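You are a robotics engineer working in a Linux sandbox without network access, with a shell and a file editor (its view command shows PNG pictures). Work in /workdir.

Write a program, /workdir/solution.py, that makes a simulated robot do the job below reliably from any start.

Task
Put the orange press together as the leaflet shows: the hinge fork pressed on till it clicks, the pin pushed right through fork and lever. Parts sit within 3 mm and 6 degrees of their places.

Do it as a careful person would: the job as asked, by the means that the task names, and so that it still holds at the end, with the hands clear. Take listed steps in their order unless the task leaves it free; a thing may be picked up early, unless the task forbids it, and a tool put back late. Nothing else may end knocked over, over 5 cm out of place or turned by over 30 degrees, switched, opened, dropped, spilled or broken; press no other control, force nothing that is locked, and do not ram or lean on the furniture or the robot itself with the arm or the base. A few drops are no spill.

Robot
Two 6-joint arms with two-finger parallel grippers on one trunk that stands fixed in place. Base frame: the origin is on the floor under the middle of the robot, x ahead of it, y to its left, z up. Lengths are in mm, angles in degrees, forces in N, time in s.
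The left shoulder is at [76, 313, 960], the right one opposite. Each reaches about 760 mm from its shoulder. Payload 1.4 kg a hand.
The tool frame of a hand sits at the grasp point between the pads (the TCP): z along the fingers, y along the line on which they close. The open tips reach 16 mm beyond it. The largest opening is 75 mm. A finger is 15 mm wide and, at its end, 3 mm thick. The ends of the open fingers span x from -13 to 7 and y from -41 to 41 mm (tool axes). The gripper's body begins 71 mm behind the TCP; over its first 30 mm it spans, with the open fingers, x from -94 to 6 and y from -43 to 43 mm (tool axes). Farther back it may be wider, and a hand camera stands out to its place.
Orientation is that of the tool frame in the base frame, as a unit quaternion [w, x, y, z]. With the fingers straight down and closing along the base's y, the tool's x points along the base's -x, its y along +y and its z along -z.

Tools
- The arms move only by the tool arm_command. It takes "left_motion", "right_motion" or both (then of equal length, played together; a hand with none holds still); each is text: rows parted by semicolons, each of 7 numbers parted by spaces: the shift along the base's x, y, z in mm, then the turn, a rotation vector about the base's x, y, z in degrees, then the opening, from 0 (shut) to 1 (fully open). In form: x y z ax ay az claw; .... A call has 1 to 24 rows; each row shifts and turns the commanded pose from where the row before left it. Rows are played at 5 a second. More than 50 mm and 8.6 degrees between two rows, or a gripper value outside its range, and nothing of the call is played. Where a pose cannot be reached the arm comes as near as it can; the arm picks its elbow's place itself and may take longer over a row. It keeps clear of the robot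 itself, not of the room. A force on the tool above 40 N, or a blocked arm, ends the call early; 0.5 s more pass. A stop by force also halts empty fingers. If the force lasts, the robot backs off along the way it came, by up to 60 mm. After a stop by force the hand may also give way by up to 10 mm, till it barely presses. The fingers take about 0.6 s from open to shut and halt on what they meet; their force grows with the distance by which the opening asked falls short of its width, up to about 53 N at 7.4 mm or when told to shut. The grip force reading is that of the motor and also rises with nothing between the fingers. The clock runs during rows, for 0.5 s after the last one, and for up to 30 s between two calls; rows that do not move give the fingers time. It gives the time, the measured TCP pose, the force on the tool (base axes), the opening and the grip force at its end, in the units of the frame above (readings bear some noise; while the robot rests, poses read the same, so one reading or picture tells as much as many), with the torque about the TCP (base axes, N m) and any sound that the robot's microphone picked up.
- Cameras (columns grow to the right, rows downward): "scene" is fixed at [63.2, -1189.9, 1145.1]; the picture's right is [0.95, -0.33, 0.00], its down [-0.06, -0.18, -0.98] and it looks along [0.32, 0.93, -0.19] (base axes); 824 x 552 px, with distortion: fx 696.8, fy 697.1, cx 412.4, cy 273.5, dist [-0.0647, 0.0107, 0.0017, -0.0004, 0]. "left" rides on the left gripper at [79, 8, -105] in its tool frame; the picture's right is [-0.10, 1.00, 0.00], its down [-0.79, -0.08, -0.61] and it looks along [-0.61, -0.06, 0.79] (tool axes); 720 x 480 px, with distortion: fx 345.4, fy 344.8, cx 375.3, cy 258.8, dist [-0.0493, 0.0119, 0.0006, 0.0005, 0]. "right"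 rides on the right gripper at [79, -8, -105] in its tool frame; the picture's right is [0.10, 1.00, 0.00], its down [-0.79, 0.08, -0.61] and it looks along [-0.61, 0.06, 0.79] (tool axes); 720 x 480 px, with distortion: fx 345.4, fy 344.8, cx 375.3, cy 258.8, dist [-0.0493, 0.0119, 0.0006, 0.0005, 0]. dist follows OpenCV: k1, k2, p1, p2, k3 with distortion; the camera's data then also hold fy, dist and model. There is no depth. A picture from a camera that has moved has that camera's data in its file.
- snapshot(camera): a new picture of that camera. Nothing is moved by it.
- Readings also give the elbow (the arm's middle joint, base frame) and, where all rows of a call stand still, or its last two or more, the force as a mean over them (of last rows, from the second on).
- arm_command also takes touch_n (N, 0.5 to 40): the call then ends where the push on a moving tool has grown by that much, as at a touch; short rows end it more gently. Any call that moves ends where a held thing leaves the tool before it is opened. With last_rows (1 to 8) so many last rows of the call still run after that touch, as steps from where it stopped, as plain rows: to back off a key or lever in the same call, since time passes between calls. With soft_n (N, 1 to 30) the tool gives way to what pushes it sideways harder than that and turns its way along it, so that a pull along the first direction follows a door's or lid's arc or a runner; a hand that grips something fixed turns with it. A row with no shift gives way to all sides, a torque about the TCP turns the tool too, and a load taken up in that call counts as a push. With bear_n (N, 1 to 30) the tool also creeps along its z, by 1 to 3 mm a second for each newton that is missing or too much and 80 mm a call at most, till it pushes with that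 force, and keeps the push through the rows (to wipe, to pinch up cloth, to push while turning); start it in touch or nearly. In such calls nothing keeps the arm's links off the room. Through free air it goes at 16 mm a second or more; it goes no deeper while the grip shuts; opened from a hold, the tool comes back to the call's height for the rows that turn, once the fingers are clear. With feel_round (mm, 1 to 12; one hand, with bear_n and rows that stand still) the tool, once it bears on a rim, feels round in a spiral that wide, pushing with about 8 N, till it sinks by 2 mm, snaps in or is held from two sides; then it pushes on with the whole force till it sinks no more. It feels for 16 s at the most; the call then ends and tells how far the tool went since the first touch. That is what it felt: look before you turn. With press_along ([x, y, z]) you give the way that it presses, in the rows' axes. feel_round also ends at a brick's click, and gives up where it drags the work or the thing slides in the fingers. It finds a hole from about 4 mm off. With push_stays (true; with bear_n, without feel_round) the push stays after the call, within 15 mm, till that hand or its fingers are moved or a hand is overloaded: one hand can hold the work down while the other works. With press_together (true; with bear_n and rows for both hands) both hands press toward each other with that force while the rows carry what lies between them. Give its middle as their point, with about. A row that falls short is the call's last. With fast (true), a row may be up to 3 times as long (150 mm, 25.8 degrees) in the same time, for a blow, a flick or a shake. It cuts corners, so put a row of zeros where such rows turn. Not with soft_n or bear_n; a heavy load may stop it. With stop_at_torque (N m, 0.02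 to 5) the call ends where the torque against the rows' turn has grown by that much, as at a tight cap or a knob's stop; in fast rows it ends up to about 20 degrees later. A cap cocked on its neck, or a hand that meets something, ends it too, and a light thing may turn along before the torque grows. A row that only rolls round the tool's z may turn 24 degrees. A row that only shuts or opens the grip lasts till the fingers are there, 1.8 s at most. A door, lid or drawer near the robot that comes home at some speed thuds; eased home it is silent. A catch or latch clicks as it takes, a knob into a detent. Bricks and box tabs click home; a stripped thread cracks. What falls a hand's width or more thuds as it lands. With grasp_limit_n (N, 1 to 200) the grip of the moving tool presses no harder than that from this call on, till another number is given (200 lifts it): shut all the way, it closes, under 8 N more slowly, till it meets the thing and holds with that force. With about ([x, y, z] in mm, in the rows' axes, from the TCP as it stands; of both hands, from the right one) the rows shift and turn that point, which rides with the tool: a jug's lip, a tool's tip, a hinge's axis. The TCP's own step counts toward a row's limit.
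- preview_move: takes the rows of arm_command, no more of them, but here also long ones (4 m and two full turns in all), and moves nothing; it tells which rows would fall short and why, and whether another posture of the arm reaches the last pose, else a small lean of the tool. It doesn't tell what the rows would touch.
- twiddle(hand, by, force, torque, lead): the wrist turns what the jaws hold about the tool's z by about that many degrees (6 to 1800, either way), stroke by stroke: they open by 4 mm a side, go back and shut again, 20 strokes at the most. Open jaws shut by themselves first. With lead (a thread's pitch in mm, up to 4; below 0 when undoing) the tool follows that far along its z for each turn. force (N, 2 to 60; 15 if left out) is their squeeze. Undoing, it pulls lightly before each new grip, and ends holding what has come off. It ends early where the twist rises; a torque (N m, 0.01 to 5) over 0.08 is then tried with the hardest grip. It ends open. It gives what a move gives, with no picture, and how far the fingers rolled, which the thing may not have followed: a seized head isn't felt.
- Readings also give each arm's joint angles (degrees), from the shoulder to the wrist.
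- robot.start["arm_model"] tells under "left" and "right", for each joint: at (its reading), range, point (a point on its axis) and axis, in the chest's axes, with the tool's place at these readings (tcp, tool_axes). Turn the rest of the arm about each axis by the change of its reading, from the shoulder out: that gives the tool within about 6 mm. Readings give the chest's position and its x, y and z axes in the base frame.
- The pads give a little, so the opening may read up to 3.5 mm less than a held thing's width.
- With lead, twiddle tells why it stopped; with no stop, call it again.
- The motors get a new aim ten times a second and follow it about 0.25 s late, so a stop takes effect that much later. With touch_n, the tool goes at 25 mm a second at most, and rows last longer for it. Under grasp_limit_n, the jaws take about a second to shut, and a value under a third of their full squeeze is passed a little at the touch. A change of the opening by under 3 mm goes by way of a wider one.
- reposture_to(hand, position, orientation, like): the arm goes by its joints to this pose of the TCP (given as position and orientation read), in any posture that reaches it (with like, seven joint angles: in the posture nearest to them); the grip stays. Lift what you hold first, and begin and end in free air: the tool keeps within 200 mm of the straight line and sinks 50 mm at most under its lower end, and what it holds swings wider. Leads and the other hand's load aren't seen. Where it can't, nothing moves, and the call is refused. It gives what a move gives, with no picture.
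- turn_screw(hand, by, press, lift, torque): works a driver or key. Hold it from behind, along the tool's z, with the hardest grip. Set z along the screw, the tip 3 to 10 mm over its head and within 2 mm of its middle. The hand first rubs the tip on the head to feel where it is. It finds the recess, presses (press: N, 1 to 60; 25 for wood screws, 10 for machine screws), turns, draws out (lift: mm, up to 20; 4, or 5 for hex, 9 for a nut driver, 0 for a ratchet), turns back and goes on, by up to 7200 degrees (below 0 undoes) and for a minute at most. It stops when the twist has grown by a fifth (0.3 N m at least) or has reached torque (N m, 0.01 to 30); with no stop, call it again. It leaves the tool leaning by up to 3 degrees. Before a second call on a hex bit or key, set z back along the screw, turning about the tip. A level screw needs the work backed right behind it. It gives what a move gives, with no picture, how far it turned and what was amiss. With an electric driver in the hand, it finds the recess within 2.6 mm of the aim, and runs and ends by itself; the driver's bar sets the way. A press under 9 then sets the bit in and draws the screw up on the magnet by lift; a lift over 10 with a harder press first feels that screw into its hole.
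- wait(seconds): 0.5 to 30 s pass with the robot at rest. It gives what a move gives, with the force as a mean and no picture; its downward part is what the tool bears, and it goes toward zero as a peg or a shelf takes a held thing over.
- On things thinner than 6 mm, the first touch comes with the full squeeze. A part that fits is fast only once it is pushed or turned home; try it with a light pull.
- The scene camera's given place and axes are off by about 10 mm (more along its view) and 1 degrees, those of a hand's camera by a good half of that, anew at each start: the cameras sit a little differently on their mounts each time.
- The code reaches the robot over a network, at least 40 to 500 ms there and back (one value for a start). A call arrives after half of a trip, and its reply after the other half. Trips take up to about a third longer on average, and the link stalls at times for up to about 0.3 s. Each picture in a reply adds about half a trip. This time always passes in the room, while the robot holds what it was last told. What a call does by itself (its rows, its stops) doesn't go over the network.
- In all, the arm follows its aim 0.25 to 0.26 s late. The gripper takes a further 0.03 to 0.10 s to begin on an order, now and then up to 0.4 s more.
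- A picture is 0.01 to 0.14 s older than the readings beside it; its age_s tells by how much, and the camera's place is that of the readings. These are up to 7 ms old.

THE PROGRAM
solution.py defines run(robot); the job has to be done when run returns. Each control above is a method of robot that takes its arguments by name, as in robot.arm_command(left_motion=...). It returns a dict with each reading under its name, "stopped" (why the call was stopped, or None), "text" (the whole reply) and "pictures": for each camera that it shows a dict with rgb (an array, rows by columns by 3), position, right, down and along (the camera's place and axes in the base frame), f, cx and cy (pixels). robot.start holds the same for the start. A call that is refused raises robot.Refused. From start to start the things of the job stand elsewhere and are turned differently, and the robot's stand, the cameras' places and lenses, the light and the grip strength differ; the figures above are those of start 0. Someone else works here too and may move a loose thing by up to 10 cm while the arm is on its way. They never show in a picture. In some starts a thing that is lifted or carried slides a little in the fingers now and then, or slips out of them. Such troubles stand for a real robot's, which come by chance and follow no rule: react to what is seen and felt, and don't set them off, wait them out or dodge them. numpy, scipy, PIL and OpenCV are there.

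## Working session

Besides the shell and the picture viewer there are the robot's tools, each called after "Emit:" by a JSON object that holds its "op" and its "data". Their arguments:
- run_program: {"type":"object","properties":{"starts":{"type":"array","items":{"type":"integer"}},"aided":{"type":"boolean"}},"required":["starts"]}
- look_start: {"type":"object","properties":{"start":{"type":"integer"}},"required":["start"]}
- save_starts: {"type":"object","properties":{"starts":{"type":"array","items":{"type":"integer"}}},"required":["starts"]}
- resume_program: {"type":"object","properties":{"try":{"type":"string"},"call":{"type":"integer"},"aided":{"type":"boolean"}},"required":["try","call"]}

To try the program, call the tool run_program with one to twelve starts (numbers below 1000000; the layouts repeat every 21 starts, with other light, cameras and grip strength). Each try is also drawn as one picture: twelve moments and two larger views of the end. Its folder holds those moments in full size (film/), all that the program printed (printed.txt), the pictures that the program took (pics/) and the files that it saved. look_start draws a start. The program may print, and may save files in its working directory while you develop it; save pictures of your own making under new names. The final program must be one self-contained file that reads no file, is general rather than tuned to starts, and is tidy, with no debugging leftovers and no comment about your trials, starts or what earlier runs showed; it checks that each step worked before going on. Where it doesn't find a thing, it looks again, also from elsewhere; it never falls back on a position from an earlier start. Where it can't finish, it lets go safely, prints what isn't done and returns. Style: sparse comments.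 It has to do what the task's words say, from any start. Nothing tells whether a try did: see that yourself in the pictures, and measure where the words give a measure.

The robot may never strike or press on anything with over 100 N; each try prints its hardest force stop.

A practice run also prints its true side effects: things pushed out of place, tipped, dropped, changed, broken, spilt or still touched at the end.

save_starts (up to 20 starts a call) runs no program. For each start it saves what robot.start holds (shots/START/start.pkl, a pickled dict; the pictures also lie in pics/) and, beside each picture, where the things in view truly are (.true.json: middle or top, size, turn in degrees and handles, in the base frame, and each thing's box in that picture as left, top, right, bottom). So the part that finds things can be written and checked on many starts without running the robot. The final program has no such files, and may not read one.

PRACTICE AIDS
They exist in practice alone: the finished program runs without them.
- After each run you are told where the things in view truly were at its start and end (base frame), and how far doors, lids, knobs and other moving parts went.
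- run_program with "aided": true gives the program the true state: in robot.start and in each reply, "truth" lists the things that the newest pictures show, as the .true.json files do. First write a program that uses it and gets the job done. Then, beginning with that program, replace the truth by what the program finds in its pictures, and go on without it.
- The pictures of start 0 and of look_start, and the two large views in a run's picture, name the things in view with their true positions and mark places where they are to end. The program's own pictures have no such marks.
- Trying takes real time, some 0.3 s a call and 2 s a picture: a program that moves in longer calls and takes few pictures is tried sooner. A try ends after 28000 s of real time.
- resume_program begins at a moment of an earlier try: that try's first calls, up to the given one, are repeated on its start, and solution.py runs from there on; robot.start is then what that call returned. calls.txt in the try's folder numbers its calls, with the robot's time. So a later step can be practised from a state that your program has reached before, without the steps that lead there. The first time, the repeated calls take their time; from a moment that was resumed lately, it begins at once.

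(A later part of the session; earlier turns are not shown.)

```bash
cd /workdir/dev && cat src/e_arm.py
```

```text
# ---------------------------------------------------------------- arms

class Dropped(Exception):
    pass


class Arm:
    """One arm. 'Read' poses and joints are the motors'; all others are corrected by what the camera has seen."""

    # Joint offsets, sag of four joints per metre of lever, shoulder shift, tool nudge.
    PRIOR = np.r_[np.zeros(6), np.radians([0, 0, 8, 0]), np.zeros(9)]
    SPREAD = np.r_[np.radians([1.2, 1.2, 1.2, 2.5, 2.5, 2.5, 1.5, 1.5, 5, 4]), [1.] * 3, [.8] * 3, np.radians([.3] * 3)]
    SOFTNESS = np.radians([.7, .7, .9, 5.5, 5.7, 8]) / 1000

    def __init__(self, robot, side):
        self.robot, self.side, self.sign = robot, side, 1 if side == 'left' else -1
        start = robot.start
        model = start['arm_model'][side]
        live = [k for k, axis in enumerate(model['axis']) if any(axis)]
        chest = pose(rigid(np.transpose(start['chest axes'])), start['chest position'])
        self.home, self.range = np.radians(model['at'])[live], np.radians(model['range'])[live]
        self.point, self.axis = apply(chest, model['point'])[live], unit(np.array(model['axis'])[live] @ chest[:3, :3].T)
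        self.flange = chest @ pose(rigid(np.transpose(model['tool_axes'])), model['tcp'])
        self.wrist = self.point[4] + self.axis[4] * (self.axis[4] @ (self.point[5] - self.point[4]))
        self.errors, self.bias, self.sightings = self.PRIOR.copy(), np.eye(4), []
        self.load, self.hold, self.pinch, self.weight = None, None, 0., 0.
        self.parked, self.heard, self.lag = False, '', np.zeros(6)
        self.note(start)
        self.command, self.opening = self.read.copy(), 75.
        picture = start['pictures'][side]
        self.mount = self.drawn_mount = inv(self.read) @ camera_pose(picture)
        fingers = picture['rgb'][-50:].reshape(-1, 3).astype(float)
        white = np.median(fingers[fingers.sum(1) < np.percentile(fingers.sum(1), 70)], 0)
        self.white = (white + 1) / (white[0] + 1)

    def chain(self, q):
        """Tool poses, joint points and joint axes for rows of joint angles."""
        q = np.atleast_2d(q)
        R, t, points, axes = np.tile(np.eye(3), (len(q), 1, 1)), np.zeros((len(q), 3)), [], []
        for p, a, angle in zip(self.point, self.axis, (q - self.home).T):
            points.append(R @ p + t)
            axes.append(R @ a)
            K, angle = skew(a), angle[:, None, None]
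            R = R @ (np.eye(3) + np.sin(angle) * K + (1 - np.cos(angle)) * (K @ K))
            t = points[-1] - R @ p
        T = np.tile(np.eye(4), (len(q), 1, 1))
        T[:, :3, :3], T[:, :3, 3] = R, t
        return T @ self.flange, np.stack(points, 1), np.stack(axes, 1)

    def solve(self, T):
        """Joint angles, elbow up, for tool poses; the elbow is stretched where they are too far."""
        T = np.reshape(T, (-1, 4, 4))
        P, A, n = self.point, self.axis, self.axis[1]
        x0, z0 = self.flange[:3, 0], self.flange[:3, 2]
        wrist = T[:, :3, :3] @ apply(inv(self.flange), self.wrist) + T[:, :3, 3]
        swing = angle_about(A[0], self.wrist - P[0], wrist - P[0])
        wrist, x, z = [turned(v, A[0], -swing) for v in (wrist - P[0], T[:, :3, 0], T[:, :3, 2])]
        pitch = angle_about(n, z0, z)
        span = wrist + P[0] - turned(self.wrist - P[3], n, pitch) - P[1]
        upper, fore = P[2] - P[1], P[3] - P[2]
        bend = (dot(span, span) - upper @ upper - fore @ fore) / (2 * norm(upper) * norm(fore))
        elbow = np.arccos(np.clip(bend, -1, 1)) - angle_about(n, upper, fore)
        shoulder = angle_about(n, upper + turned(fore, n, elbow), span)
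        x, z = turned(x, n, -pitch), turned(z, n, -pitch)
        yaw = angle_about(A[4], z0, z)
        roll = angle_about(A[5], x0, turned(x, A[4], -yaw))
        q = self.home + np.c_[swing, shoulder, elbow, pitch - shoulder - elbow, yaw, roll]
        middle = self.range.mean(1)
        return (q - middle + np.pi) % (2 * np.pi) - np.pi + middle

    def slack(self, q):
        """Degrees left to the nearest joint limit or to a stretched elbow."""
        low, high = np.degrees(q - self.range[:, 0]), np.degrees(self.range[:, 1] - q)
        return np.minimum(low - [0, 0, 24, 0, 12, 0], high - [0, 0, 12, 0, 12, 0]).min(-1)

    def offsets(self, q, errors):
        T, points, axes = self.chain(q)
        hand = T[:, :3, :3] @ [-44, 0, -120] + T[:, :3, 3]
        lever = dot(axes, cross(hand[:, None] - points, -Z)) / 1000
        return errors[:6] + lever * np.r_[0, errors[6:10], 0]

    def tools(self, q, errors=None):
        """Where the tool is at these read joint angles."""
        e = self.errors if errors is None else errors
        return shift(e[10:13]) @ self.chain(q + self.offsets(q, e))[0] @ nudge(np.eye(4), e[13:]) @ self.bias

    def joints(self, T):
        """The read joint angles that bring the tool to these poses."""
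        e = self.errors
        q = self.solve(shift(-e[10:13]) @ T @ inv(nudge(np.eye(4), e[13:]) @ self.bias))
        return q - self.offsets(q - e[:6], e)

    @property
    def q(self):
        return self.solve(self.read)[0]

    @property
    def tool(self):
        return self.tools(self.q)[0]

    def give(self, q, point, force):
        """How far the joints yield to a force on a point of the tool."""
        T, points, axes = self.chain(q)
        lever = (T[:, :3, :3] @ point + T[:, :3, 3])[:, None] - points
        return (self.SOFTNESS * dot(axes, cross(lever, np.reshape(force, (-1, 1, 3))))).reshape(np.shape(q))

    def droop(self, q):
        return 0 * q if self.load is None else self.give(q, apply(self.hold, self.load.shape.middle), -self.weight * Z)

    @property
    def asked(self):
        q = self.solve(self.command)[0]
        return q + self.droop(q)

    @property
    def aimed(self):
        return self.tools(self.asked)[0]

    def note(self, reply):
        quaternion = np.roll(reply[self.side + '_orientation'], -1)
        self.read = pose(Rotation.from_quat(quaternion).as_matrix(), reply[self.side + '_position'])
        self.width, self.force = reply[self.side + '_gripper_width'], np.array(reply[self.side + '_wrist_force'])
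        self.reply = reply
        if self.load is not None:
            self.load.T = self.tool @ self.hold

    def commands(self, Q):
        low, high = self.range.T
        return self.chain(np.clip(Q - self.droop(Q), low + np.radians([.3, .3, 17, .3, .3, .3]), high - np.radians(.3)))[0]

    def play(self, Q, rest=1, **options):
        """Asks for these read joint angles, a row each. Returns why the arm stopped early, if it did."""
        poses = [self.command]
        for T in self.commands(Q) if len(Q) else []:
            last, d = poses[-1], gap(poses[-1], T)
            n = int(max(norm(d[:3]) / 48, np.degrees(norm(d[3:])) / 8.4)) + 1
            poses += [nudge(last, d * (k + 1) / n) for k in range(n)]
        poses += poses[-1:] * rest
        rows = [gap(A, B) * np.r_[1, 1, 1, np.degrees([1, 1, 1])] for A, B in zip(poses, poses[1:])]
        for k in range(0, len(rows), 24):
            text = ';'.join(' '.join('%.3f' % v for v in (*row, self.opening / 75)) for row in rows[k:k + 24])
            self.note(self.robot.arm_command(**{self.side + '_motion': text}, **options))
            stopped = self.reply['stopped'] or 'out of reach' in self.reply['text'] and 'out of reach'
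            self.command, self.heard = poses[min(k + 24, len(rows))], self.heard + str(self.reply.get('heard', ''))
            if self.load is not None and (self.width < .3 * self.pinch or 'left the tool' in str(stopped)):
                self.load = None
                self.anchor()
                raise Dropped
            if stopped:
                log('stopped', self.side, stopped, self.reply['text'].partition('out of reach')[2][:130])  # dev
                self.anchor()
                return stopped

    def anchor(self):
        """Sets the command anew to where the arm is, since a stop leaves it unknown."""
        self.command, T = self.read.copy(), self.commands(self.q[None])[0]
        with suppress(self.robot.Refused):
            self.note(self.robot.reposture_to(
                hand=self.side, position=T[:3, 3].tolist(), like=list(self.reply[self.side + '_joint angles']),
                orientation=np.roll(Rotation.from_matrix(T[:3, :3]).as_quat(), 1).tolist()))
            self.command = T
        log('anchor', self.command is T, apart(self.read, T))  # dev

    def steer(self, T, step=12., rest=1, **options):
        """Commands a straight line to the tool pose T, or as far along it as the arm reaches."""
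        start = self.aimed
        n = int(max(apart(start, T)[0] / step, apart(start, T)[1] / 4)) + 1
        Q = self.joints(np.array([nudge(start, gap(start, T) * (k + 1) / n) for k in range(n)]))
        Q = Q[np.minimum.accumulate(self.slack(Q)) > min(-4, self.slack(self.asked) - 1)]
        return self.play(Q, max(rest, not len(Q)), **options)

    def settle(self, T, within=1., tries=3, way=None, point=np.zeros(3), weights=np.eye(3)):
        """Brings a point of the tool to its place in T by the readings, and returns the weighted miss. With a way,
        each try ends in a run-up along it, so that the joints' friction does not bend a move that goes on that way."""
        def miss():
            return norm(weights @ (apply(T, point) - apply(self.tool, point))) + .2 * apart(self.tool, T)[1]

        goal = self.joints(T)[0]
        back = np.zeros((1, 6)) if way is None else np.outer([1, 1, .5, 0], self.joints(shifted(T, -12 * way))[0] - goal)
        if self.slack(goal) < -4:
            return np.inf
        if apart(self.aimed, T)[0] > 7 or apart(self.tool, T)[0] > 5:
            self.steer(T) if way is None else self.play(goal + back)
        for k in range(tries):
            error = goal - self.q
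            if miss() < within * (1 + .06 * k) or np.abs(error).max() > .1:
                break
            self.play(self.asked + error * max(.9 - .15 * k, .35) + back)
        self.lag = np.clip(self.asked - self.q, -.04, .04)
        return miss()

    def press(self, poses, point, forces, step=5.):
        """Goes through tool poses, commanding each so far beyond that a point of the tool presses with its force."""
        Q = self.joints(poses)
        Q += self.lag + self.give(Q, point, forces)
        n = int(apart(self.aimed, self.tools(Q[:1])[0])[0] / step) + 1
        return self.play(np.r_[np.linspace(self.asked, Q[0], n + 1)[1:-1], Q])

    def grip(self, opening, rows=2, **options):
        self.opening = float(np.clip(opening, 0, 75))
        return self.play([], rows, **options)

    def look(self):
        picture = self.robot.snapshot(camera=self.side)['pictures'][self.side]
        self.read = camera_pose(picture) @ inv(self.drawn_mount)
        view = View(picture, self.tool @ self.mount, self.white, Body(self.fingers, inv(self.mount)))
        view.arm, view.q, self.view = self, self.q, view
        if self.load is not None:
            self.load.T = self.tool @ self.hold
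        return view

    def imagine(self, T, width=None):
        """The view that the camera would have from the pose T."""
        return View(self.view.picture, T, hand=Body(hand_shape(self.side, round(width or self.width)), inv(self.mount)))

    @property
    def fingers(self):
        return hand_shape(self.side, round(self.width))

    def trust(self, view):
        """Takes the camera pose that a fit gave the view as the truth near this posture."""
        self.bias = self.bias @ inv(self.tools(view.q)[0]) @ view.T @ inv(self.mount)

    def find_mount(self, views):
        """Places the camera on the hand by the outlines of the fingers."""
        hands = [Body(v.hand.shape, np.eye(4), rims_only=True) for v in views]
        for v in views:
            v.T, v.hand = self.drawn_mount, None
        d = np.arange(-16.5, 17, 1.5)
        shifts = np.stack(np.meshgrid(d, d, d), -1).reshape(-1, 3)
        outlines = [Outline(v, hand, step=8) for v, hand in zip(views, hands)]
        score = sum(o.rate(o.view.project(o.P - shifts[:, None])) for o in outlines)
        for v in views:
            v.T = shift(shifts[score.argmax()]) @ v.T
        ties = [Tie(views[0], 6, .5, T=self.drawn_mount)] + [Tie(v, .02, .01, views[0]) for v in views[1:]]
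        fit(list(zip(views, hands)), ties)
        self.mount = views[0].T
        for v, hand in zip(views, hands):
            v.T, v.hand = self.tools(v.q)[0] @ self.mount, Body(hand.shape, inv(self.mount))

    def spheres(self, q, width, load=np.zeros((0, 3))):
        """Centres and radii that fill the hand, its load and the forearm, for rows of joint angles."""
        T, (_, _, elbow, pitch, yaw, _) = self.tools(q), self.chain(q + self.errors[:6])[1].transpose(1, 0, 2)
        local, radii = hand_spheres(self.side, round(width))
        limb = [elbow + (pitch - elbow) * t for t in np.linspace(0, 1, 7)] + [(pitch + yaw) / 2, yaw]
        hand = np.r_[load, local] @ T[:, :3, :3].transpose(0, 2, 1) + T[:, None, :3, 3]
        return np.concatenate([hand, np.stack(limb, 1)], 1), np.r_[np.zeros(len(load)), radii, [40] * 6, 46, 44, 52]

    def skin(self, q):
        """Points on a shell round the whole arm, which the other arm may touch but not enter."""
        centres, radii = self.spheres(q[None], self.width)
        _, shoulder, elbow = self.chain(q)[1][0, :3]
        centres, radii = np.r_[centres[0], np.linspace(shoulder, elbow, 7)], np.r_[radii, [45] * 7]
        ball = unit(np.random.default_rng(0).normal(size=(60, 3)))
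        few = (radii > 0) | (np.arange(len(radii)) % 8 == 0)
        return np.r_[centres, (centres[few, None] + ball * (radii[few, None, None] + 12)).reshape(-1, 3)]


def camera_pose(picture):
    return pose(rigid(np.c_[picture['right'], picture['down'], picture['along']]), picture['position'])


def sighting(view, outlines, base):
    """What a fitted view says about its camera: joint angles, pose in the base's frame, and a weight matrix."""
    J = np.vstack([o.slopes()[1] * np.sqrt(o.weight)[:, None] for o in outlines])
    spread = inv(J.T @ J / 2 + 1e-4 * np.eye(6)) + np.diag(np.r_[[.7] * 3, np.radians([.2] * 3)] ** 2)
    return view.q, inv(base.T) @ view.T, np.linalg.cholesky(inv(spread)).T


def calibrate(arms, base):
    """Finds the arms' errors and the place of the base from their sightings of it."""
    arms = [arm for arm in arms if arm.sightings]
    data = [[np.array(column) for column in zip(*arm.sightings)] for arm in arms]

    def unpack(x):
        return nudge(base.T, np.r_[x[:2], 0, 0, 0, x[2] / 100]), Arm.PRIOR + Arm.SPREAD * x[3:].reshape(len(arms), -1)

    def residuals(x):
        T, errors = unpack(x)
        out = [x[3:]]
        for arm, e, (q, seen, W) in zip(arms, errors, data):
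            A, B = T @ seen, arm.tools(q, e) @ arm.mount
            miss = dot(W, np.c_[B[:, :3, 3] - A[:, :3, 3], logr(B[:, :3, :3] @ A[:, :3, :3].transpose(0, 2, 1))][:, None])
            out.append((miss / (1 + dot(miss, miss)[:, None] / 40) ** .25).ravel())
        return np.concatenate(out)

    for arm in arms:
        arm.bias = np.eye(4)
    x = np.concatenate([np.zeros(3)] + [(arm.errors - Arm.PRIOR) / Arm.SPREAD for arm in arms])
    base.T, errors = unpack(least_squares(residuals, x, max_nfev=10, ftol=1e-3).x)
    for arm, e in zip(arms, errors):
        arm.errors = e
```

```bash
cd /workdir/dev && cat src/f_plan.py src/g_find.py
```

```text
# ---------------------------------------------------------------- planning

TABLE = 740.
WAYS = (0., .8, 3.)


class Space:
    """How far an arm and its load keep from obstacle points, the table and the robot's stand."""

    def __init__(self, arm, points, load=np.zeros((0, 3)), floor=TABLE):
        self.arm, self.tree, self.load, self.floor = arm, cKDTree(points), load, floor

    def clearance(self, q, width):
        """For each row of joint angles, up to 40 mm."""
        centres, radii = self.arm.spheres(q, width, self.load)
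        x, y, z = np.moveaxis(centres, -1, 0)
        stand = np.hypot(np.maximum(x - 162, 0), np.maximum(z - 855, 0))
        shoulder = np.hypot(np.maximum(np.hypot(x - 60, np.abs(y) - 300) - 65, 0), np.maximum(z - 1010, 0))
        room = np.minimum.reduce([stand, shoulder, z - self.floor + 1])
        for pick, bound in ((radii == 0, 43), (radii > 0, 95)):
            room[:, pick] = np.minimum(room[:, pick], self.tree.query(centres[:, pick], eps=.1, distance_upper_bound=bound)[0] - 2.5)
        return np.minimum((room - radii).min(1), 40)

    def escape(self, q, width, margin):
        """Joint angles along a short straight way from a tight place into free air."""
        T, here = self.arm.tools(q[None])[0], self.clearance(q[None], width)[0]
        best, inward = (here, q[None]), unit((self.arm.point[0] - T[:3, 3]) * [1, 1, 0])
        for way in (Z, Z - T[:3, 2], -T[:3, 2], Z + inward, Z + T[:3, 0], inward, T[:3, 0]) if here < margin else ():
            Q = self.arm.joints(np.array([shifted(T, unit(way) * d) for d in np.arange(0, 130, 9.)]))
            Q = Q[np.minimum.accumulate(self.arm.slack(Q)) > min(1, self.arm.slack(q) - 1)]
            if len(Q):
                room = self.clearance(Q, width)
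                room = np.minimum(room, margin) * (np.minimum.accumulate(room) > min(here - 1.5, 5)) - .05 * np.arange(len(Q))
                best = max(best, (room.max(), Q[:room.argmax() + 1]), key=lambda b: b[0])
        return best[1]

    def path(self, start, end, width, margin=24):
        """Joint angles along a clear way between two postures, or None."""
        def trace(*corners):
            return np.vstack([np.linspace(a, b, int(np.abs(b - a).max() / .04) + 2)[1:] for a, b in zip(corners, corners[1:])])

        def clear(Q):
            return all(self.clearance(Q[k::6], width).min() >= need for k in (2, 5, 0, 3, 1, 4) if k < len(Q))

        if self.arm.slack(end) < -4:
            return None
        need = min(*self.clearance(np.array([start, end]), width), margin) - 2
        if np.abs(end - start).max() < .25 and clear(trace(start, end)):
            return trace(start, end)
        out, back = self.escape(start, width, margin), self.escape(end, width, margin)[::-1]
        start, end = out[-1], back[0]
        need = max(min(*self.clearance(np.array([start, end]), width), margin) - 4, 4)
        rng, n = np.random.default_rng(0), 300
        detour = rng.uniform(0, 1, (n, 1)) * rng.normal([0, -.45, .15, .15, 0, 0], [.15, .3, .35, .35, .15, .1], (n, 6))
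        detour[0] = 0
        vias = start + np.sort(rng.choice([0, .1, .3, .5, .7, .9, 1], (n, 2)))[..., None] * (end - start) + detour[:, None]
        vias = vias[self.arm.slack(vias).min(1) > min(2, *self.arm.slack(np.array([start, end]))) - .1]
        corners = np.concatenate([np.tile(start, (len(vias), 1, 1)), vias, np.tile(end, (len(vias), 1, 1))], 1)
        for k in np.argsort(norm(np.diff(corners, axis=1) * [1.5, 1.5, 1.5, 1, 1, .5], axis=2).sum(1)):
            if self.clearance(vias[k], width).min() > need and clear(trace(*corners[k])):
                return np.vstack([out, out[-1:], trace(*corners[k]), back[:1], back])


def backed(T, way, distance):
    """Tool poses drawn back: upward, and the more against the fingers the greater way is."""
    T = np.array(T)
    T[..., :3, 3] += distance * unit(Z - way * T[..., :3, 2])
    return T


def strain(arm, *poses):
    """A cost for each tool pose that grows toward the arm's limits; its followers in poses count too."""
    slack = np.min([arm.slack(arm.joints(T)) for T in poses], 0)
    return np.where(slack > 3, np.maximum(20 - slack, 0) / 8, np.inf)


def viewpoints(arm, target, near, far, n=700, seed=0):
    """Postures that put the target in the half of the picture above the fingers; with their camera poses."""
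    rng = np.random.default_rng(seed)
    to = np.asarray(target) - arm.point[0]
    heading = np.degrees(np.arctan2(to[1], to[0]))
    angles = np.c_[heading + rng.uniform(-100, 100, n), -rng.uniform(-25, 60, n), rng.uniform(-70, 70, n)]
    R = Rotation.from_euler('ZYZ', angles, degrees=True).as_matrix() @ aim(0)
    ray = R @ arm.mount[:3, :3] @ unit(np.c_[rng.uniform(-.35, .35, n), rng.uniform(-.34, -.26, n), np.ones(n)])[..., None]
    T = np.tile(np.eye(4), (n, 1, 1))
    T[:, :3, :3], T[:, :3, 3] = R, target - rng.uniform(near, far, (n, 1)) * ray[..., 0] - R @ arm.mount[:3, 3]
    q = arm.joints(T)
    good = arm.slack(q) > 6
    return q[good], T[good] @ arm.mount


class Leg:
    """One carry: which arm takes which grasp, and where to."""

    def __init__(self, arm, grasp, origin, way_in, target, way_out, final):
        self.arm, self.grasp, self.final = arm, grasp, final
        self.origin, self.way_in, self.target, self.way_out = origin, way_in, target, way_out


def blindness(arm, part, grasp, T, others=(), back=0):
    """A cost for how little the hand's camera sees of a part that lies at T when the hand is at, or over, its grasp."""
    view = arm.imagine(shifted(T @ grasp.entry, back * Z) @ arm.mount, grasp.open)
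    depth = apply(inv(view.T) @ T, Outline(view, Body(part.shape, T), others, step=6, most=100).P)[:, 2]
    return 12 if len(depth) < 12 or depth.min() < 55 else max(45 - len(depth), 0) / 8


def plan_leg(arms, part, now, goals, axis, spots, obstacles, others, handicap):
    """The first carry on the cheapest way of a part from its pose now to a goal.
    spots yields lists of poses on the table, which are drawn on while there is no good way without them."""
    G = np.array([g.T for g in part.grasps])
    tips = np.array([[(x, y * (g.open / 2 + 3), 16, 1) for x in (-5.5, 7.1) for y in (-1, 1)] for g in part.grasps])
    barred = np.array([not g.firm for g in part.grasps])
    tree, skin = cKDTree(obstacles), part.shape.cloud(3)
    spaces = [Space(arm, obstacles) for arm in arms]
    stations, ways = [now] + goals, {}

    def costs(poses, at_goal, holds=G):
        T = np.array(poses)[:, None] @ holds
        ground = np.array([[min(apply(P, part.shape.V)[:, 2].min(), TABLE)] for P in poses])
        good = (T[..., 2, 2] < -.25) & (dot(T[:, :, None, 2], tips).min(2) > ground - 1.5) & ~(barred & at_goal)
        T, rows = T[good], np.full((len(arms), *good.shape), np.inf, np.float32)
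        more = [shifted(T, -axis * (part.travel + 10))] if at_goal else []
        for row, arm in zip(rows, arms) if len(T) else ():
            row[good] = strain(arm, T, backed(T, .8, 50), *more) + 2 * (1 + T[:, 2, 2]) + np.maximum(T[:, 2, 2] + .6, 0) * 6
        return np.hstack(rows)

    def check(station, column):
        """The best way to come or go at a station, and what its tightness costs."""
        arm, space, grasp = arms[column // len(G)], spaces[column // len(G)], part.grasps[column % len(G)]
        T, at_goal = stations[station] @ (grasp.T if station else grasp.entry), 0 < station <= len(goals)
        own = Space(arm, apply(stations[station], skin))
        if station > len(goals) and tree.query(apply(stations[station], part.shape.cloud(12)))[0].min() < 25:
            C[station] = np.inf
            return 0, np.inf
        room = [40]
        if at_goal:
            q = arm.joints(np.array([shifted(T, -axis * d) for d in np.linspace(3, part.travel + 10, 6)]))
            room.append(space.clearance(q, grasp.width).min())
        options = []
        for way in WAYS:
            q = arm.joints(np.array([backed(T, way, d) for d in (5, 14, 25, 40, 55)]))
            if arm.slack(q).min() > 2:
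                width = grasp.width + 10 if station else grasp.open
                least = min(*room, space.clearance(q, width).min(), own.clearance(q, grasp.open).min() + 2)
                options.append((max(8 - least, 0) / 3 + way / 10 if least > 1.5 else np.inf, way))
        cost, way = min(options, default=(np.inf, 0))
        if cost < np.inf and not at_goal:
            cost += sum(blindness(arm, part, grasp, stations[station], others, back) * k for back, k in ((0, 1), (55, .4)))
        return way, cost

    own_cost = np.concatenate([np.array([g.cost for g in part.grasps]) + handicap(arm) for arm in arms]).astype(np.float32)
    C = np.vstack([costs([now], False, np.array([g.entry for g in part.grasps])), costs(goals, True)])
    first, stop, bearable = 1 + len(goals), 5, 7
    for _ in range(1500):
        route, best = cheapest_route(C, own_cost, first, stop)
        more = next(spots, None) if best > bearable and C[0].min() < np.inf else None
        if more is not None:
            for k in range(0, len(more), 60):
                poses = np.array(more[k:k + 60])
                C = np.vstack([C, costs(poses, False) + norm(poses[:, :3, 3] - now[:3, 3], axis=1)[:, None].astype(np.float32) / 400])
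            stations, bearable = stations + more, 40
            continue
        if best == np.inf:
            return None
        fresh = [cell for cell in route if cell not in ways]
        if not fresh:
            (_, column), (station, _) = route[:2]
            leg = Leg(arms[column // len(G)], part.grasps[column % len(G)], now, ways[route[0]], stations[station], ways[route[1]], station < first)
            leg.cost, leg.hops = best, len(route) // 2  # dev
            return leg
        for cell in fresh:
            ways[cell], extra = check(*cell)
            C[cell] += extra
        for cell in ways:
            C[cell] -= .02


def cheapest_route(C, own_cost, first, stop):
    """C holds the cost of each hold (column) at the start (row 0), at goals and, from row first on, at spots."""
    onward, tables = C[1:first].min(0) + own_cost, [(C[1:first].argmin(0) + 1, None)]
    totals = [C[0] + onward]
    for _ in range(2 if len(C) > first else 0):
        leave = C[first:] + onward
        through = C[first:] + leave.min(1)[:, None]
        onward = through.min(0) + own_cost + stop
        tables.append((through.argmin(0) + first, leave.argmin(1)))
        totals.append(C[0] + onward)
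    hops, column = np.unravel_index(np.argmin(totals), np.shape(totals))
    route, station = [], 0
    for target, next_column in tables[hops::-1]:
        route += [(station, column), (target[column], column)]
        station = target[column]
        column = column if next_column is None else next_column[station - first]
    return route, np.min(totals)


# ---------------------------------------------------------------- finding things on the table

CELL = 5.
GRID = np.stack(np.meshgrid(np.arange(150, 900, CELL), np.arange(-560, 560, CELL), indexing='ij'), -1)


def table_layers(views, images, others, height, margin=2):
    """Images of each view laid out on the table's grid and averaged, and how many views show each cell."""
    total, count = 0, 0
    for view in views:
        C = apply(inv(view.T), np.dstack([GRID, np.full(GRID.shape[:2], TABLE + height)]))
        uv = view.pixel(C)
        shown = ((C[..., 2] > 40) * view.inside(uv) * (1 - share(view.cover(others, margin), uv)))
        total, count = total + np.array([share(image, uv) * shown for image in images(view)]), count + shown
    return total / (count + .01), count


def seeds(part, rest, views, others, centre, radius, count):
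    """Places where the views agree on a patch of the part's colour and size with wood round it."""
    def blur(layer, mm):
        return cv2.GaussianBlur(layer * weight, (0, 0), mm / CELL) / (cv2.GaussianBlur(weight, (0, 0), mm / CELL) + .15)

    height = apply(rest, part.anchor)[2]
    (colour, wood), seen = table_layers(views, lambda v: (v.masks[part.colour - 1], v.wood), others, height)
    weight = seen / (seen + .25 * len(views) ** .5)
    score = (blur(colour, part.size / 3.5) - blur(colour, part.size)) * ramp(blur(wood, part.size + 15), .1, .45)
    score *= norm(GRID - centre[:2], axis=2) < radius
    found = []
    while len(found) < count and score.max() > .06:
        found.append(GRID.reshape(-1, 2)[score.argmax()])
        score *= norm(GRID - found[-1], axis=2) > max(part.size * .7, 22)
    return [np.r_[p, TABLE + height] for p in found]


def steady(body, slop=1.):
    """Ties a loose body to lying on the table as body.rest has it or, without a rest, to where it is."""
    if body.rest is None:
        return Tie(body, 8 * slop, 8 * slop)
    flat = pose(rot(Z, heading(body.T @ inv(body.rest))) @ body.rest[:3, :3], (*body.T[:2, 3], TABLE + body.rest[2, 3]))
    degrees = slop * (.7 if np.abs(body.rest[2, :3]).max() > .999 or body.shape.radius < 35 else 3)
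    middle = shift(body.shape.middle)
    return Tie(body, (25, 25, 1.5 * slop), (degrees, degrees, 25), T=flat @ middle, at=middle)


def clarity(view, point, radius, others, by_size=True):
    """How large and how freely a ball round the point shows in a view."""
    ball = unit(np.random.default_rng(0).normal(size=(40, 3))) * radius * [.7, .7, .3] + point
    C = apply(inv(view.T), ball)
    free = (C[:, 2] > 40) & view.inside(view.pixel(C)) & (cast(view, view.occluders(others), C / C[:, 2:])[0] > C[:, 2])
    return free.mean() ** 3 * (300 / norm(point - view.T[:3, 3])) ** by_size


def hunt(part, rest, seed, view, others, slop=1.):
    """Fits of the part, lying as rest, near a seed point in one view: (support, body), the best first."""
    def placed(yaw, at):
        return Body(part.shape, pose(rot(Z, yaw), at) @ shift(-apply(rest, part.anchor)) @ rest, rest)

    def trial(yaw, at, reach):
        outline = Outline(view, placed(yaw, at), others, step=4, most=90)
        pixels, score = slide([outline], reach) if len(outline.P) > 10 else (0, 0)
        return score * len(outline.P) ** .3, yaw, view.onto(view.project(at) + pixels, at[2])[0]

    span = 360 / part.turns(rest)
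    reach = 16 if slop < 2 and rest is part.rests[0] else 26
    step = span / np.ceil(span / min(900 / part.shape.radius, 15)) if span > 20 else span
    trials = sorted((trial(yaw, seed, reach) for yaw in np.arange(0, span - 1, step)), key=lambda t: -t[0])
    fits, tried = [], []
    for _, yaw, at in trials:
        if len(fits) < 3 and all(abs((yaw - other + span / 2) % span - span / 2) > 1.5 * step for other in tried):
            tried.append(yaw)
            _, yaw, at = max((trial(yaw + d * step, at, 8) for d in (np.arange(-2, 3) / 4 if span > 20 else [0])), key=lambda t: t[0])
            body = placed(yaw, at)
            reaches = (12, 8, 6, 4, 3, 2, 2) if slop > 2 else (7, 4, 3, 2, 2)
            fits.append((support(fit([(view, body)], [steady(body, slop)], others, reaches)[0]), body))
    return sorted(fits, key=lambda t: -t[0])


def find(part, views, others, centre=np.zeros(3), radius=2000, rests=None, slop=1., enough=.62):
    """The best fit of a part on the table in these views: its support and its body."""
    best, rests = (0, None), rests or part.rests
    places = [seeds(part, rest, views, others, centre, radius, 5 if len(rests) == 1 else 3) for rest in rests]
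    for rank in range(5):
        for rest, seed in [(rest, found[rank]) for rest, found in zip(rests, places) if rank < len(found)]:
            clear = np.array([clarity(v, seed, part.shape.radius, others) for v in views])
            ranked = [views[k] for k in np.argsort(-clear)[:3] if clear[k] > .25 * clear.max()]
            fits = hunt(part, rest, seed, ranked[0], others, slop)[:2] if ranked else []
            fits = [(joint_fit(body, ranked, others) if len(ranked) > 1 and score > .25 else score, body) for score, body in fits]
            if fits:
                # Of rival fits, one must not win by having its weak side hidden.
                shown = [sum(len(Outline(v, body, others).P) for v in ranked) for _, body in fits]
                best = max(best, fits[np.argmax([f[0] * n ** .7 for f, n in zip(fits, shown)])], key=lambda t: t[0])
        if best[0] > enough:
            break
    return best


def joint_fit(body, views, others):
    """Fits a body on the table to several views, whose cameras may give a little. Returns the support."""
    poses = [v.T for v in views]
    ties = [steady(body)] + [Tie(v, 2, .5) for v in views]
    outlines, _ = fit([(v, body) for v in views], ties, others, (7, 4, 3, 2, 2))
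    score = support(outlines)
    for v, T in zip(views, poses):
        v.T = T
    return score
```

```bash
cd /workdir/dev && cat src/h_room.py
```

```text
# ---------------------------------------------------------------- the room

class Stuck(Exception):
    pass


class Room:
    """What is known of the bench, and how the arms move over it."""

    def __init__(self, robot):
        self.arms, self.kit = [Arm(robot, side) for side in ('left', 'right')], make_kit()
        self.base, self.leaflet, self.parts = None, None, {}
        self.floor, self.clutter, self.bare = TABLE + 150, np.array([[2000., 0, 0]]), np.zeros(GRID.shape[:2], bool)
        self.rng = np.random.default_rng(0)

    def other(self, arm):
        return self.arms[arm is self.arms[0]]

    def bodies(self, *but):
        return [b for b in (self.base, self.leaflet, *self.parts.values()) if b is not None and b not in but]

    def obstacles(self, *but):
        points = [self.clutter] + [apply(b.T, b.shape.cloud(4 + 6 * (b is self.leaflet))) for b in self.bodies(*but)]
        if self.base is not None and self.leaflet is None:
            points += [apply(self.base.T @ shift(x, 100, 0), leaflet_shape().cloud(15)) for x in (-200, 80)]
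        return np.vstack(points)

    def space(self, arm):
        points = np.r_[self.obstacles(arm.load), self.other(arm).skin(self.other(arm).q)]
        if arm.load is None:
            return Space(arm, points, floor=self.floor)
        return Space(arm, points, apply(arm.hold, arm.load.shape.cloud(8)), self.floor)

    def move(self, arm, q, rest=2, shoo=True):
        """Takes the arm to a posture by a clear way, sending the other arm aside if need be. False if there is none."""
        arm.bias = np.eye(4)
        way, other = self.space(arm).path(arm.q, q, max(arm.width, arm.opening)), self.other(arm)
        stopped = 'out of reach'
        if way is not None:
            arm.parked = False
            stopped = arm.play(np.r_[way[1:-1:2], [q]], rest)
            if not stopped and rest and apart(arm.tool, arm.aimed)[0] > 20:
                log('move fell short', arm.side, apart(arm.tool, arm.aimed))  # dev
                arm.steer(arm.tool)
                return False
        else:  # dev
            log('no way', arm.side, np.degrees(q))  # dev
        if stopped == 'out of reach' and shoo and other.load is None and not other.parked:
            self.park(other, False)
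            return self.move(arm, q, rest, False)
        return not stopped

    def park(self, arm, shoo=True):
        if not arm.parked:
            arm.parked = self.move(arm, arm.joints(pose(aim(0, 10), (300, arm.sign * 430, 985)))[0], 0, shoo)

    def look_at(self, arm, target, radius, near, far, merit=lambda q: 0, ignore=(), steep=.7):
        """A view of a place from where it shows freely, or None."""
        q, cameras = viewpoints(arm, target, near, far, seed=self.rng.integers(1 << 30))
        if not len(q):
            return None
        space, others = self.space(arm), self.bodies(*ignore)
        score = merit(q) - .25 * norm(q - arm.q, axis=1) + 1.5 * np.minimum(-cameras[:, 2, 2], steep)
        picks = [k for k in np.argsort(-score)[:60] if space.clearance(q[k:k + 1], arm.width)[0] > 30][:12]
        for k in sorted(picks, key=lambda k: -score[k] - 3 * clarity(arm.imagine(cameras[k]), target, radius, others, False))[:3]:
            if self.move(arm, q[k]):
                return arm.look()

    def survey(self):
        views = []
        for arm in self.arms:
            views += self.first_sight(arm)
            for _ in range(10):
                seen = np.array([v.q for v in views if v.arm is arm])
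                view = self.look_at(arm, apply(self.base.T, (-50, 0, 50)), 110, 270, 400, ignore=[self.base],
                                    merit=lambda q: 1.5 * np.minimum(norm((q[:, None] - seen) * [1, 1, 1, 1, 1, .6], axis=2).min(1), 1.5))
                if view is not None:
                    views.append(view)
                    self.sight_base(view, 50 if len(arm.sightings) < 3 else 24)
                if len(arm.sightings) > 5:
                    break
            for x, y in ((620, 270), (340, 230)):
                views.append(self.look_at(arm, np.array([x, arm.sign * y, TABLE]), 130, 300, 400))
            self.park(arm)
        views = [v for v in views if v is not None]
        for view in views:
            view.T = view.arm.tools(view.q)[0] @ view.arm.mount
        mark('survey', (self, views))  # dev
        self.find_leaflet(views)
        self.find_parts(views)
        self.map_table(views)
        self.floor = TABLE

    def first_sight(self, arm):
        """Places the camera on the hand, and looks round until it has seen the base."""
        views = []
        for x, y, yaw, tilt in ((340, 170, -25, 20), (350, 60, -40, 25), (340, 200, -10, 10), (330, 220, 10, 25), (330, 50, -60, 10)):
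            if not self.move(arm, arm.joints(pose(aim(arm.sign * yaw, tilt), (x, arm.sign * y, 980)))[0]):
                continue
            views.append(arm.look())
            if len(views) == 1:
                arm.grip(0, 4)
                arm.find_mount(views + [arm.look()])
                arm.grip(75, 4)
            score, body = find(BASE, views[-1:], [], slop=5)
            if score > .6:
                if self.base is None:
                    self.base = Body(BASE.shape, pose(rot(Z, np.degrees(angle_about(Z, X, body.T[:3, 0]))), (*body.T[:2, 3], TABLE)))
                views[-1].T = self.base.T @ inv(body.T) @ views[-1].T
                self.floor = TABLE + 85
                self.sight_base(views[-1], 8)
                return views
        if self.base is None or not views:
            raise Stuck('the base of the press was not found')
        return views

    def sight_base(self, view, reach):
        """Calibrates the arms by a view in which both the plate and the column can be matched."""
        outlines, _ = register(view, [self.base], reach, spins=(-3, 0, 3) if reach > 30 else (0,))
        start, plate = view.T, shift(apply(self.base.T, BASE.anchor))
        for orbit in np.radians(level(np.r_[circle(2.5, 4), circle(5, 8), [[0, 0]]], 0)):
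            column = outlines[0].P[:, 2] > 60
            if support(outlines, 150) > .68 and column.sum() > 20 and outlines[0].support(column) > .55:
                view.arm.sightings.append(sighting(view, outlines, self.base))
                return calibrate(self.arms, self.base)
            view.T = plate @ pose(rotv(orbit)) @ inv(plate) @ start
            outlines, _ = register(view, [self.base], 8)

    def find_leaflet(self, views):
        """The leaflet stands somewhere behind the base."""
        offsets = np.stack(np.meshgrid(np.arange(-180, 181, 5.), np.arange(-50, 61, 4.), 0), -1).reshape(-1, 3) @ self.base.T[:3, :3].T
        best = []
        for yaw in np.arange(-8, 9, 2):
            body = Body(leaflet_shape(), self.base.T @ pose(rot(Z, yaw), (-62, 125, 0)), rims_only=True)
            score = sum(o.rate(o.view.project(apply(body.T, o.P) + offsets[:, None]))
                        for o in (Outline(v, body, [self.base], step=15, most=50, margin=-100) for v in views) if len(o.P))
            best.append((np.max(score), shifted(body.T, offsets[np.argmax(score)])))
        body.T = max(best, key=lambda b: b[0])[1]
        if joint_fit(body, views, [self.base]) > .4:
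            self.leaflet = body

    def find_parts(self, views):
        for name in ('lever', 'ring', 'funnel', 'strainer', 'sleeve', 'fork', 'pin'):
            score, body = find(self.kit[name], views, self.bodies(), rests=self.kit[name].rests[:1])
            log('found', name, '%.2f' % score, body and apply(body.T, body.shape.middle))  # dev
            if score > .5:
                self.parts[name] = body

    def map_table(self, views):
        """Marks bare wood, where parts may be set down, and the things that are no part of the job."""
        (wood, clay), _ = table_layers(views, lambda v: (v.wood, np.minimum(v.light, v.masks[ORANGE - 1])), self.bodies(), 0, 5)
        under = cKDTree(np.vstack([apply(b.T, b.shape.cloud(8))[:, :2] for b in self.parts.values()] or [[0, 0]])).query(GRID)[0] < 25
        self.bare = (wood > .5) | under
        clay = cv2.morphologyEx(((clay > .6) & ~under).astype(np.uint8), cv2.MORPH_OPEN, np.ones((2, 2))) > 0
        self.clutter = np.vstack([self.clutter] + [level(GRID[clay], TABLE + z) for z in (12, 30)])
```

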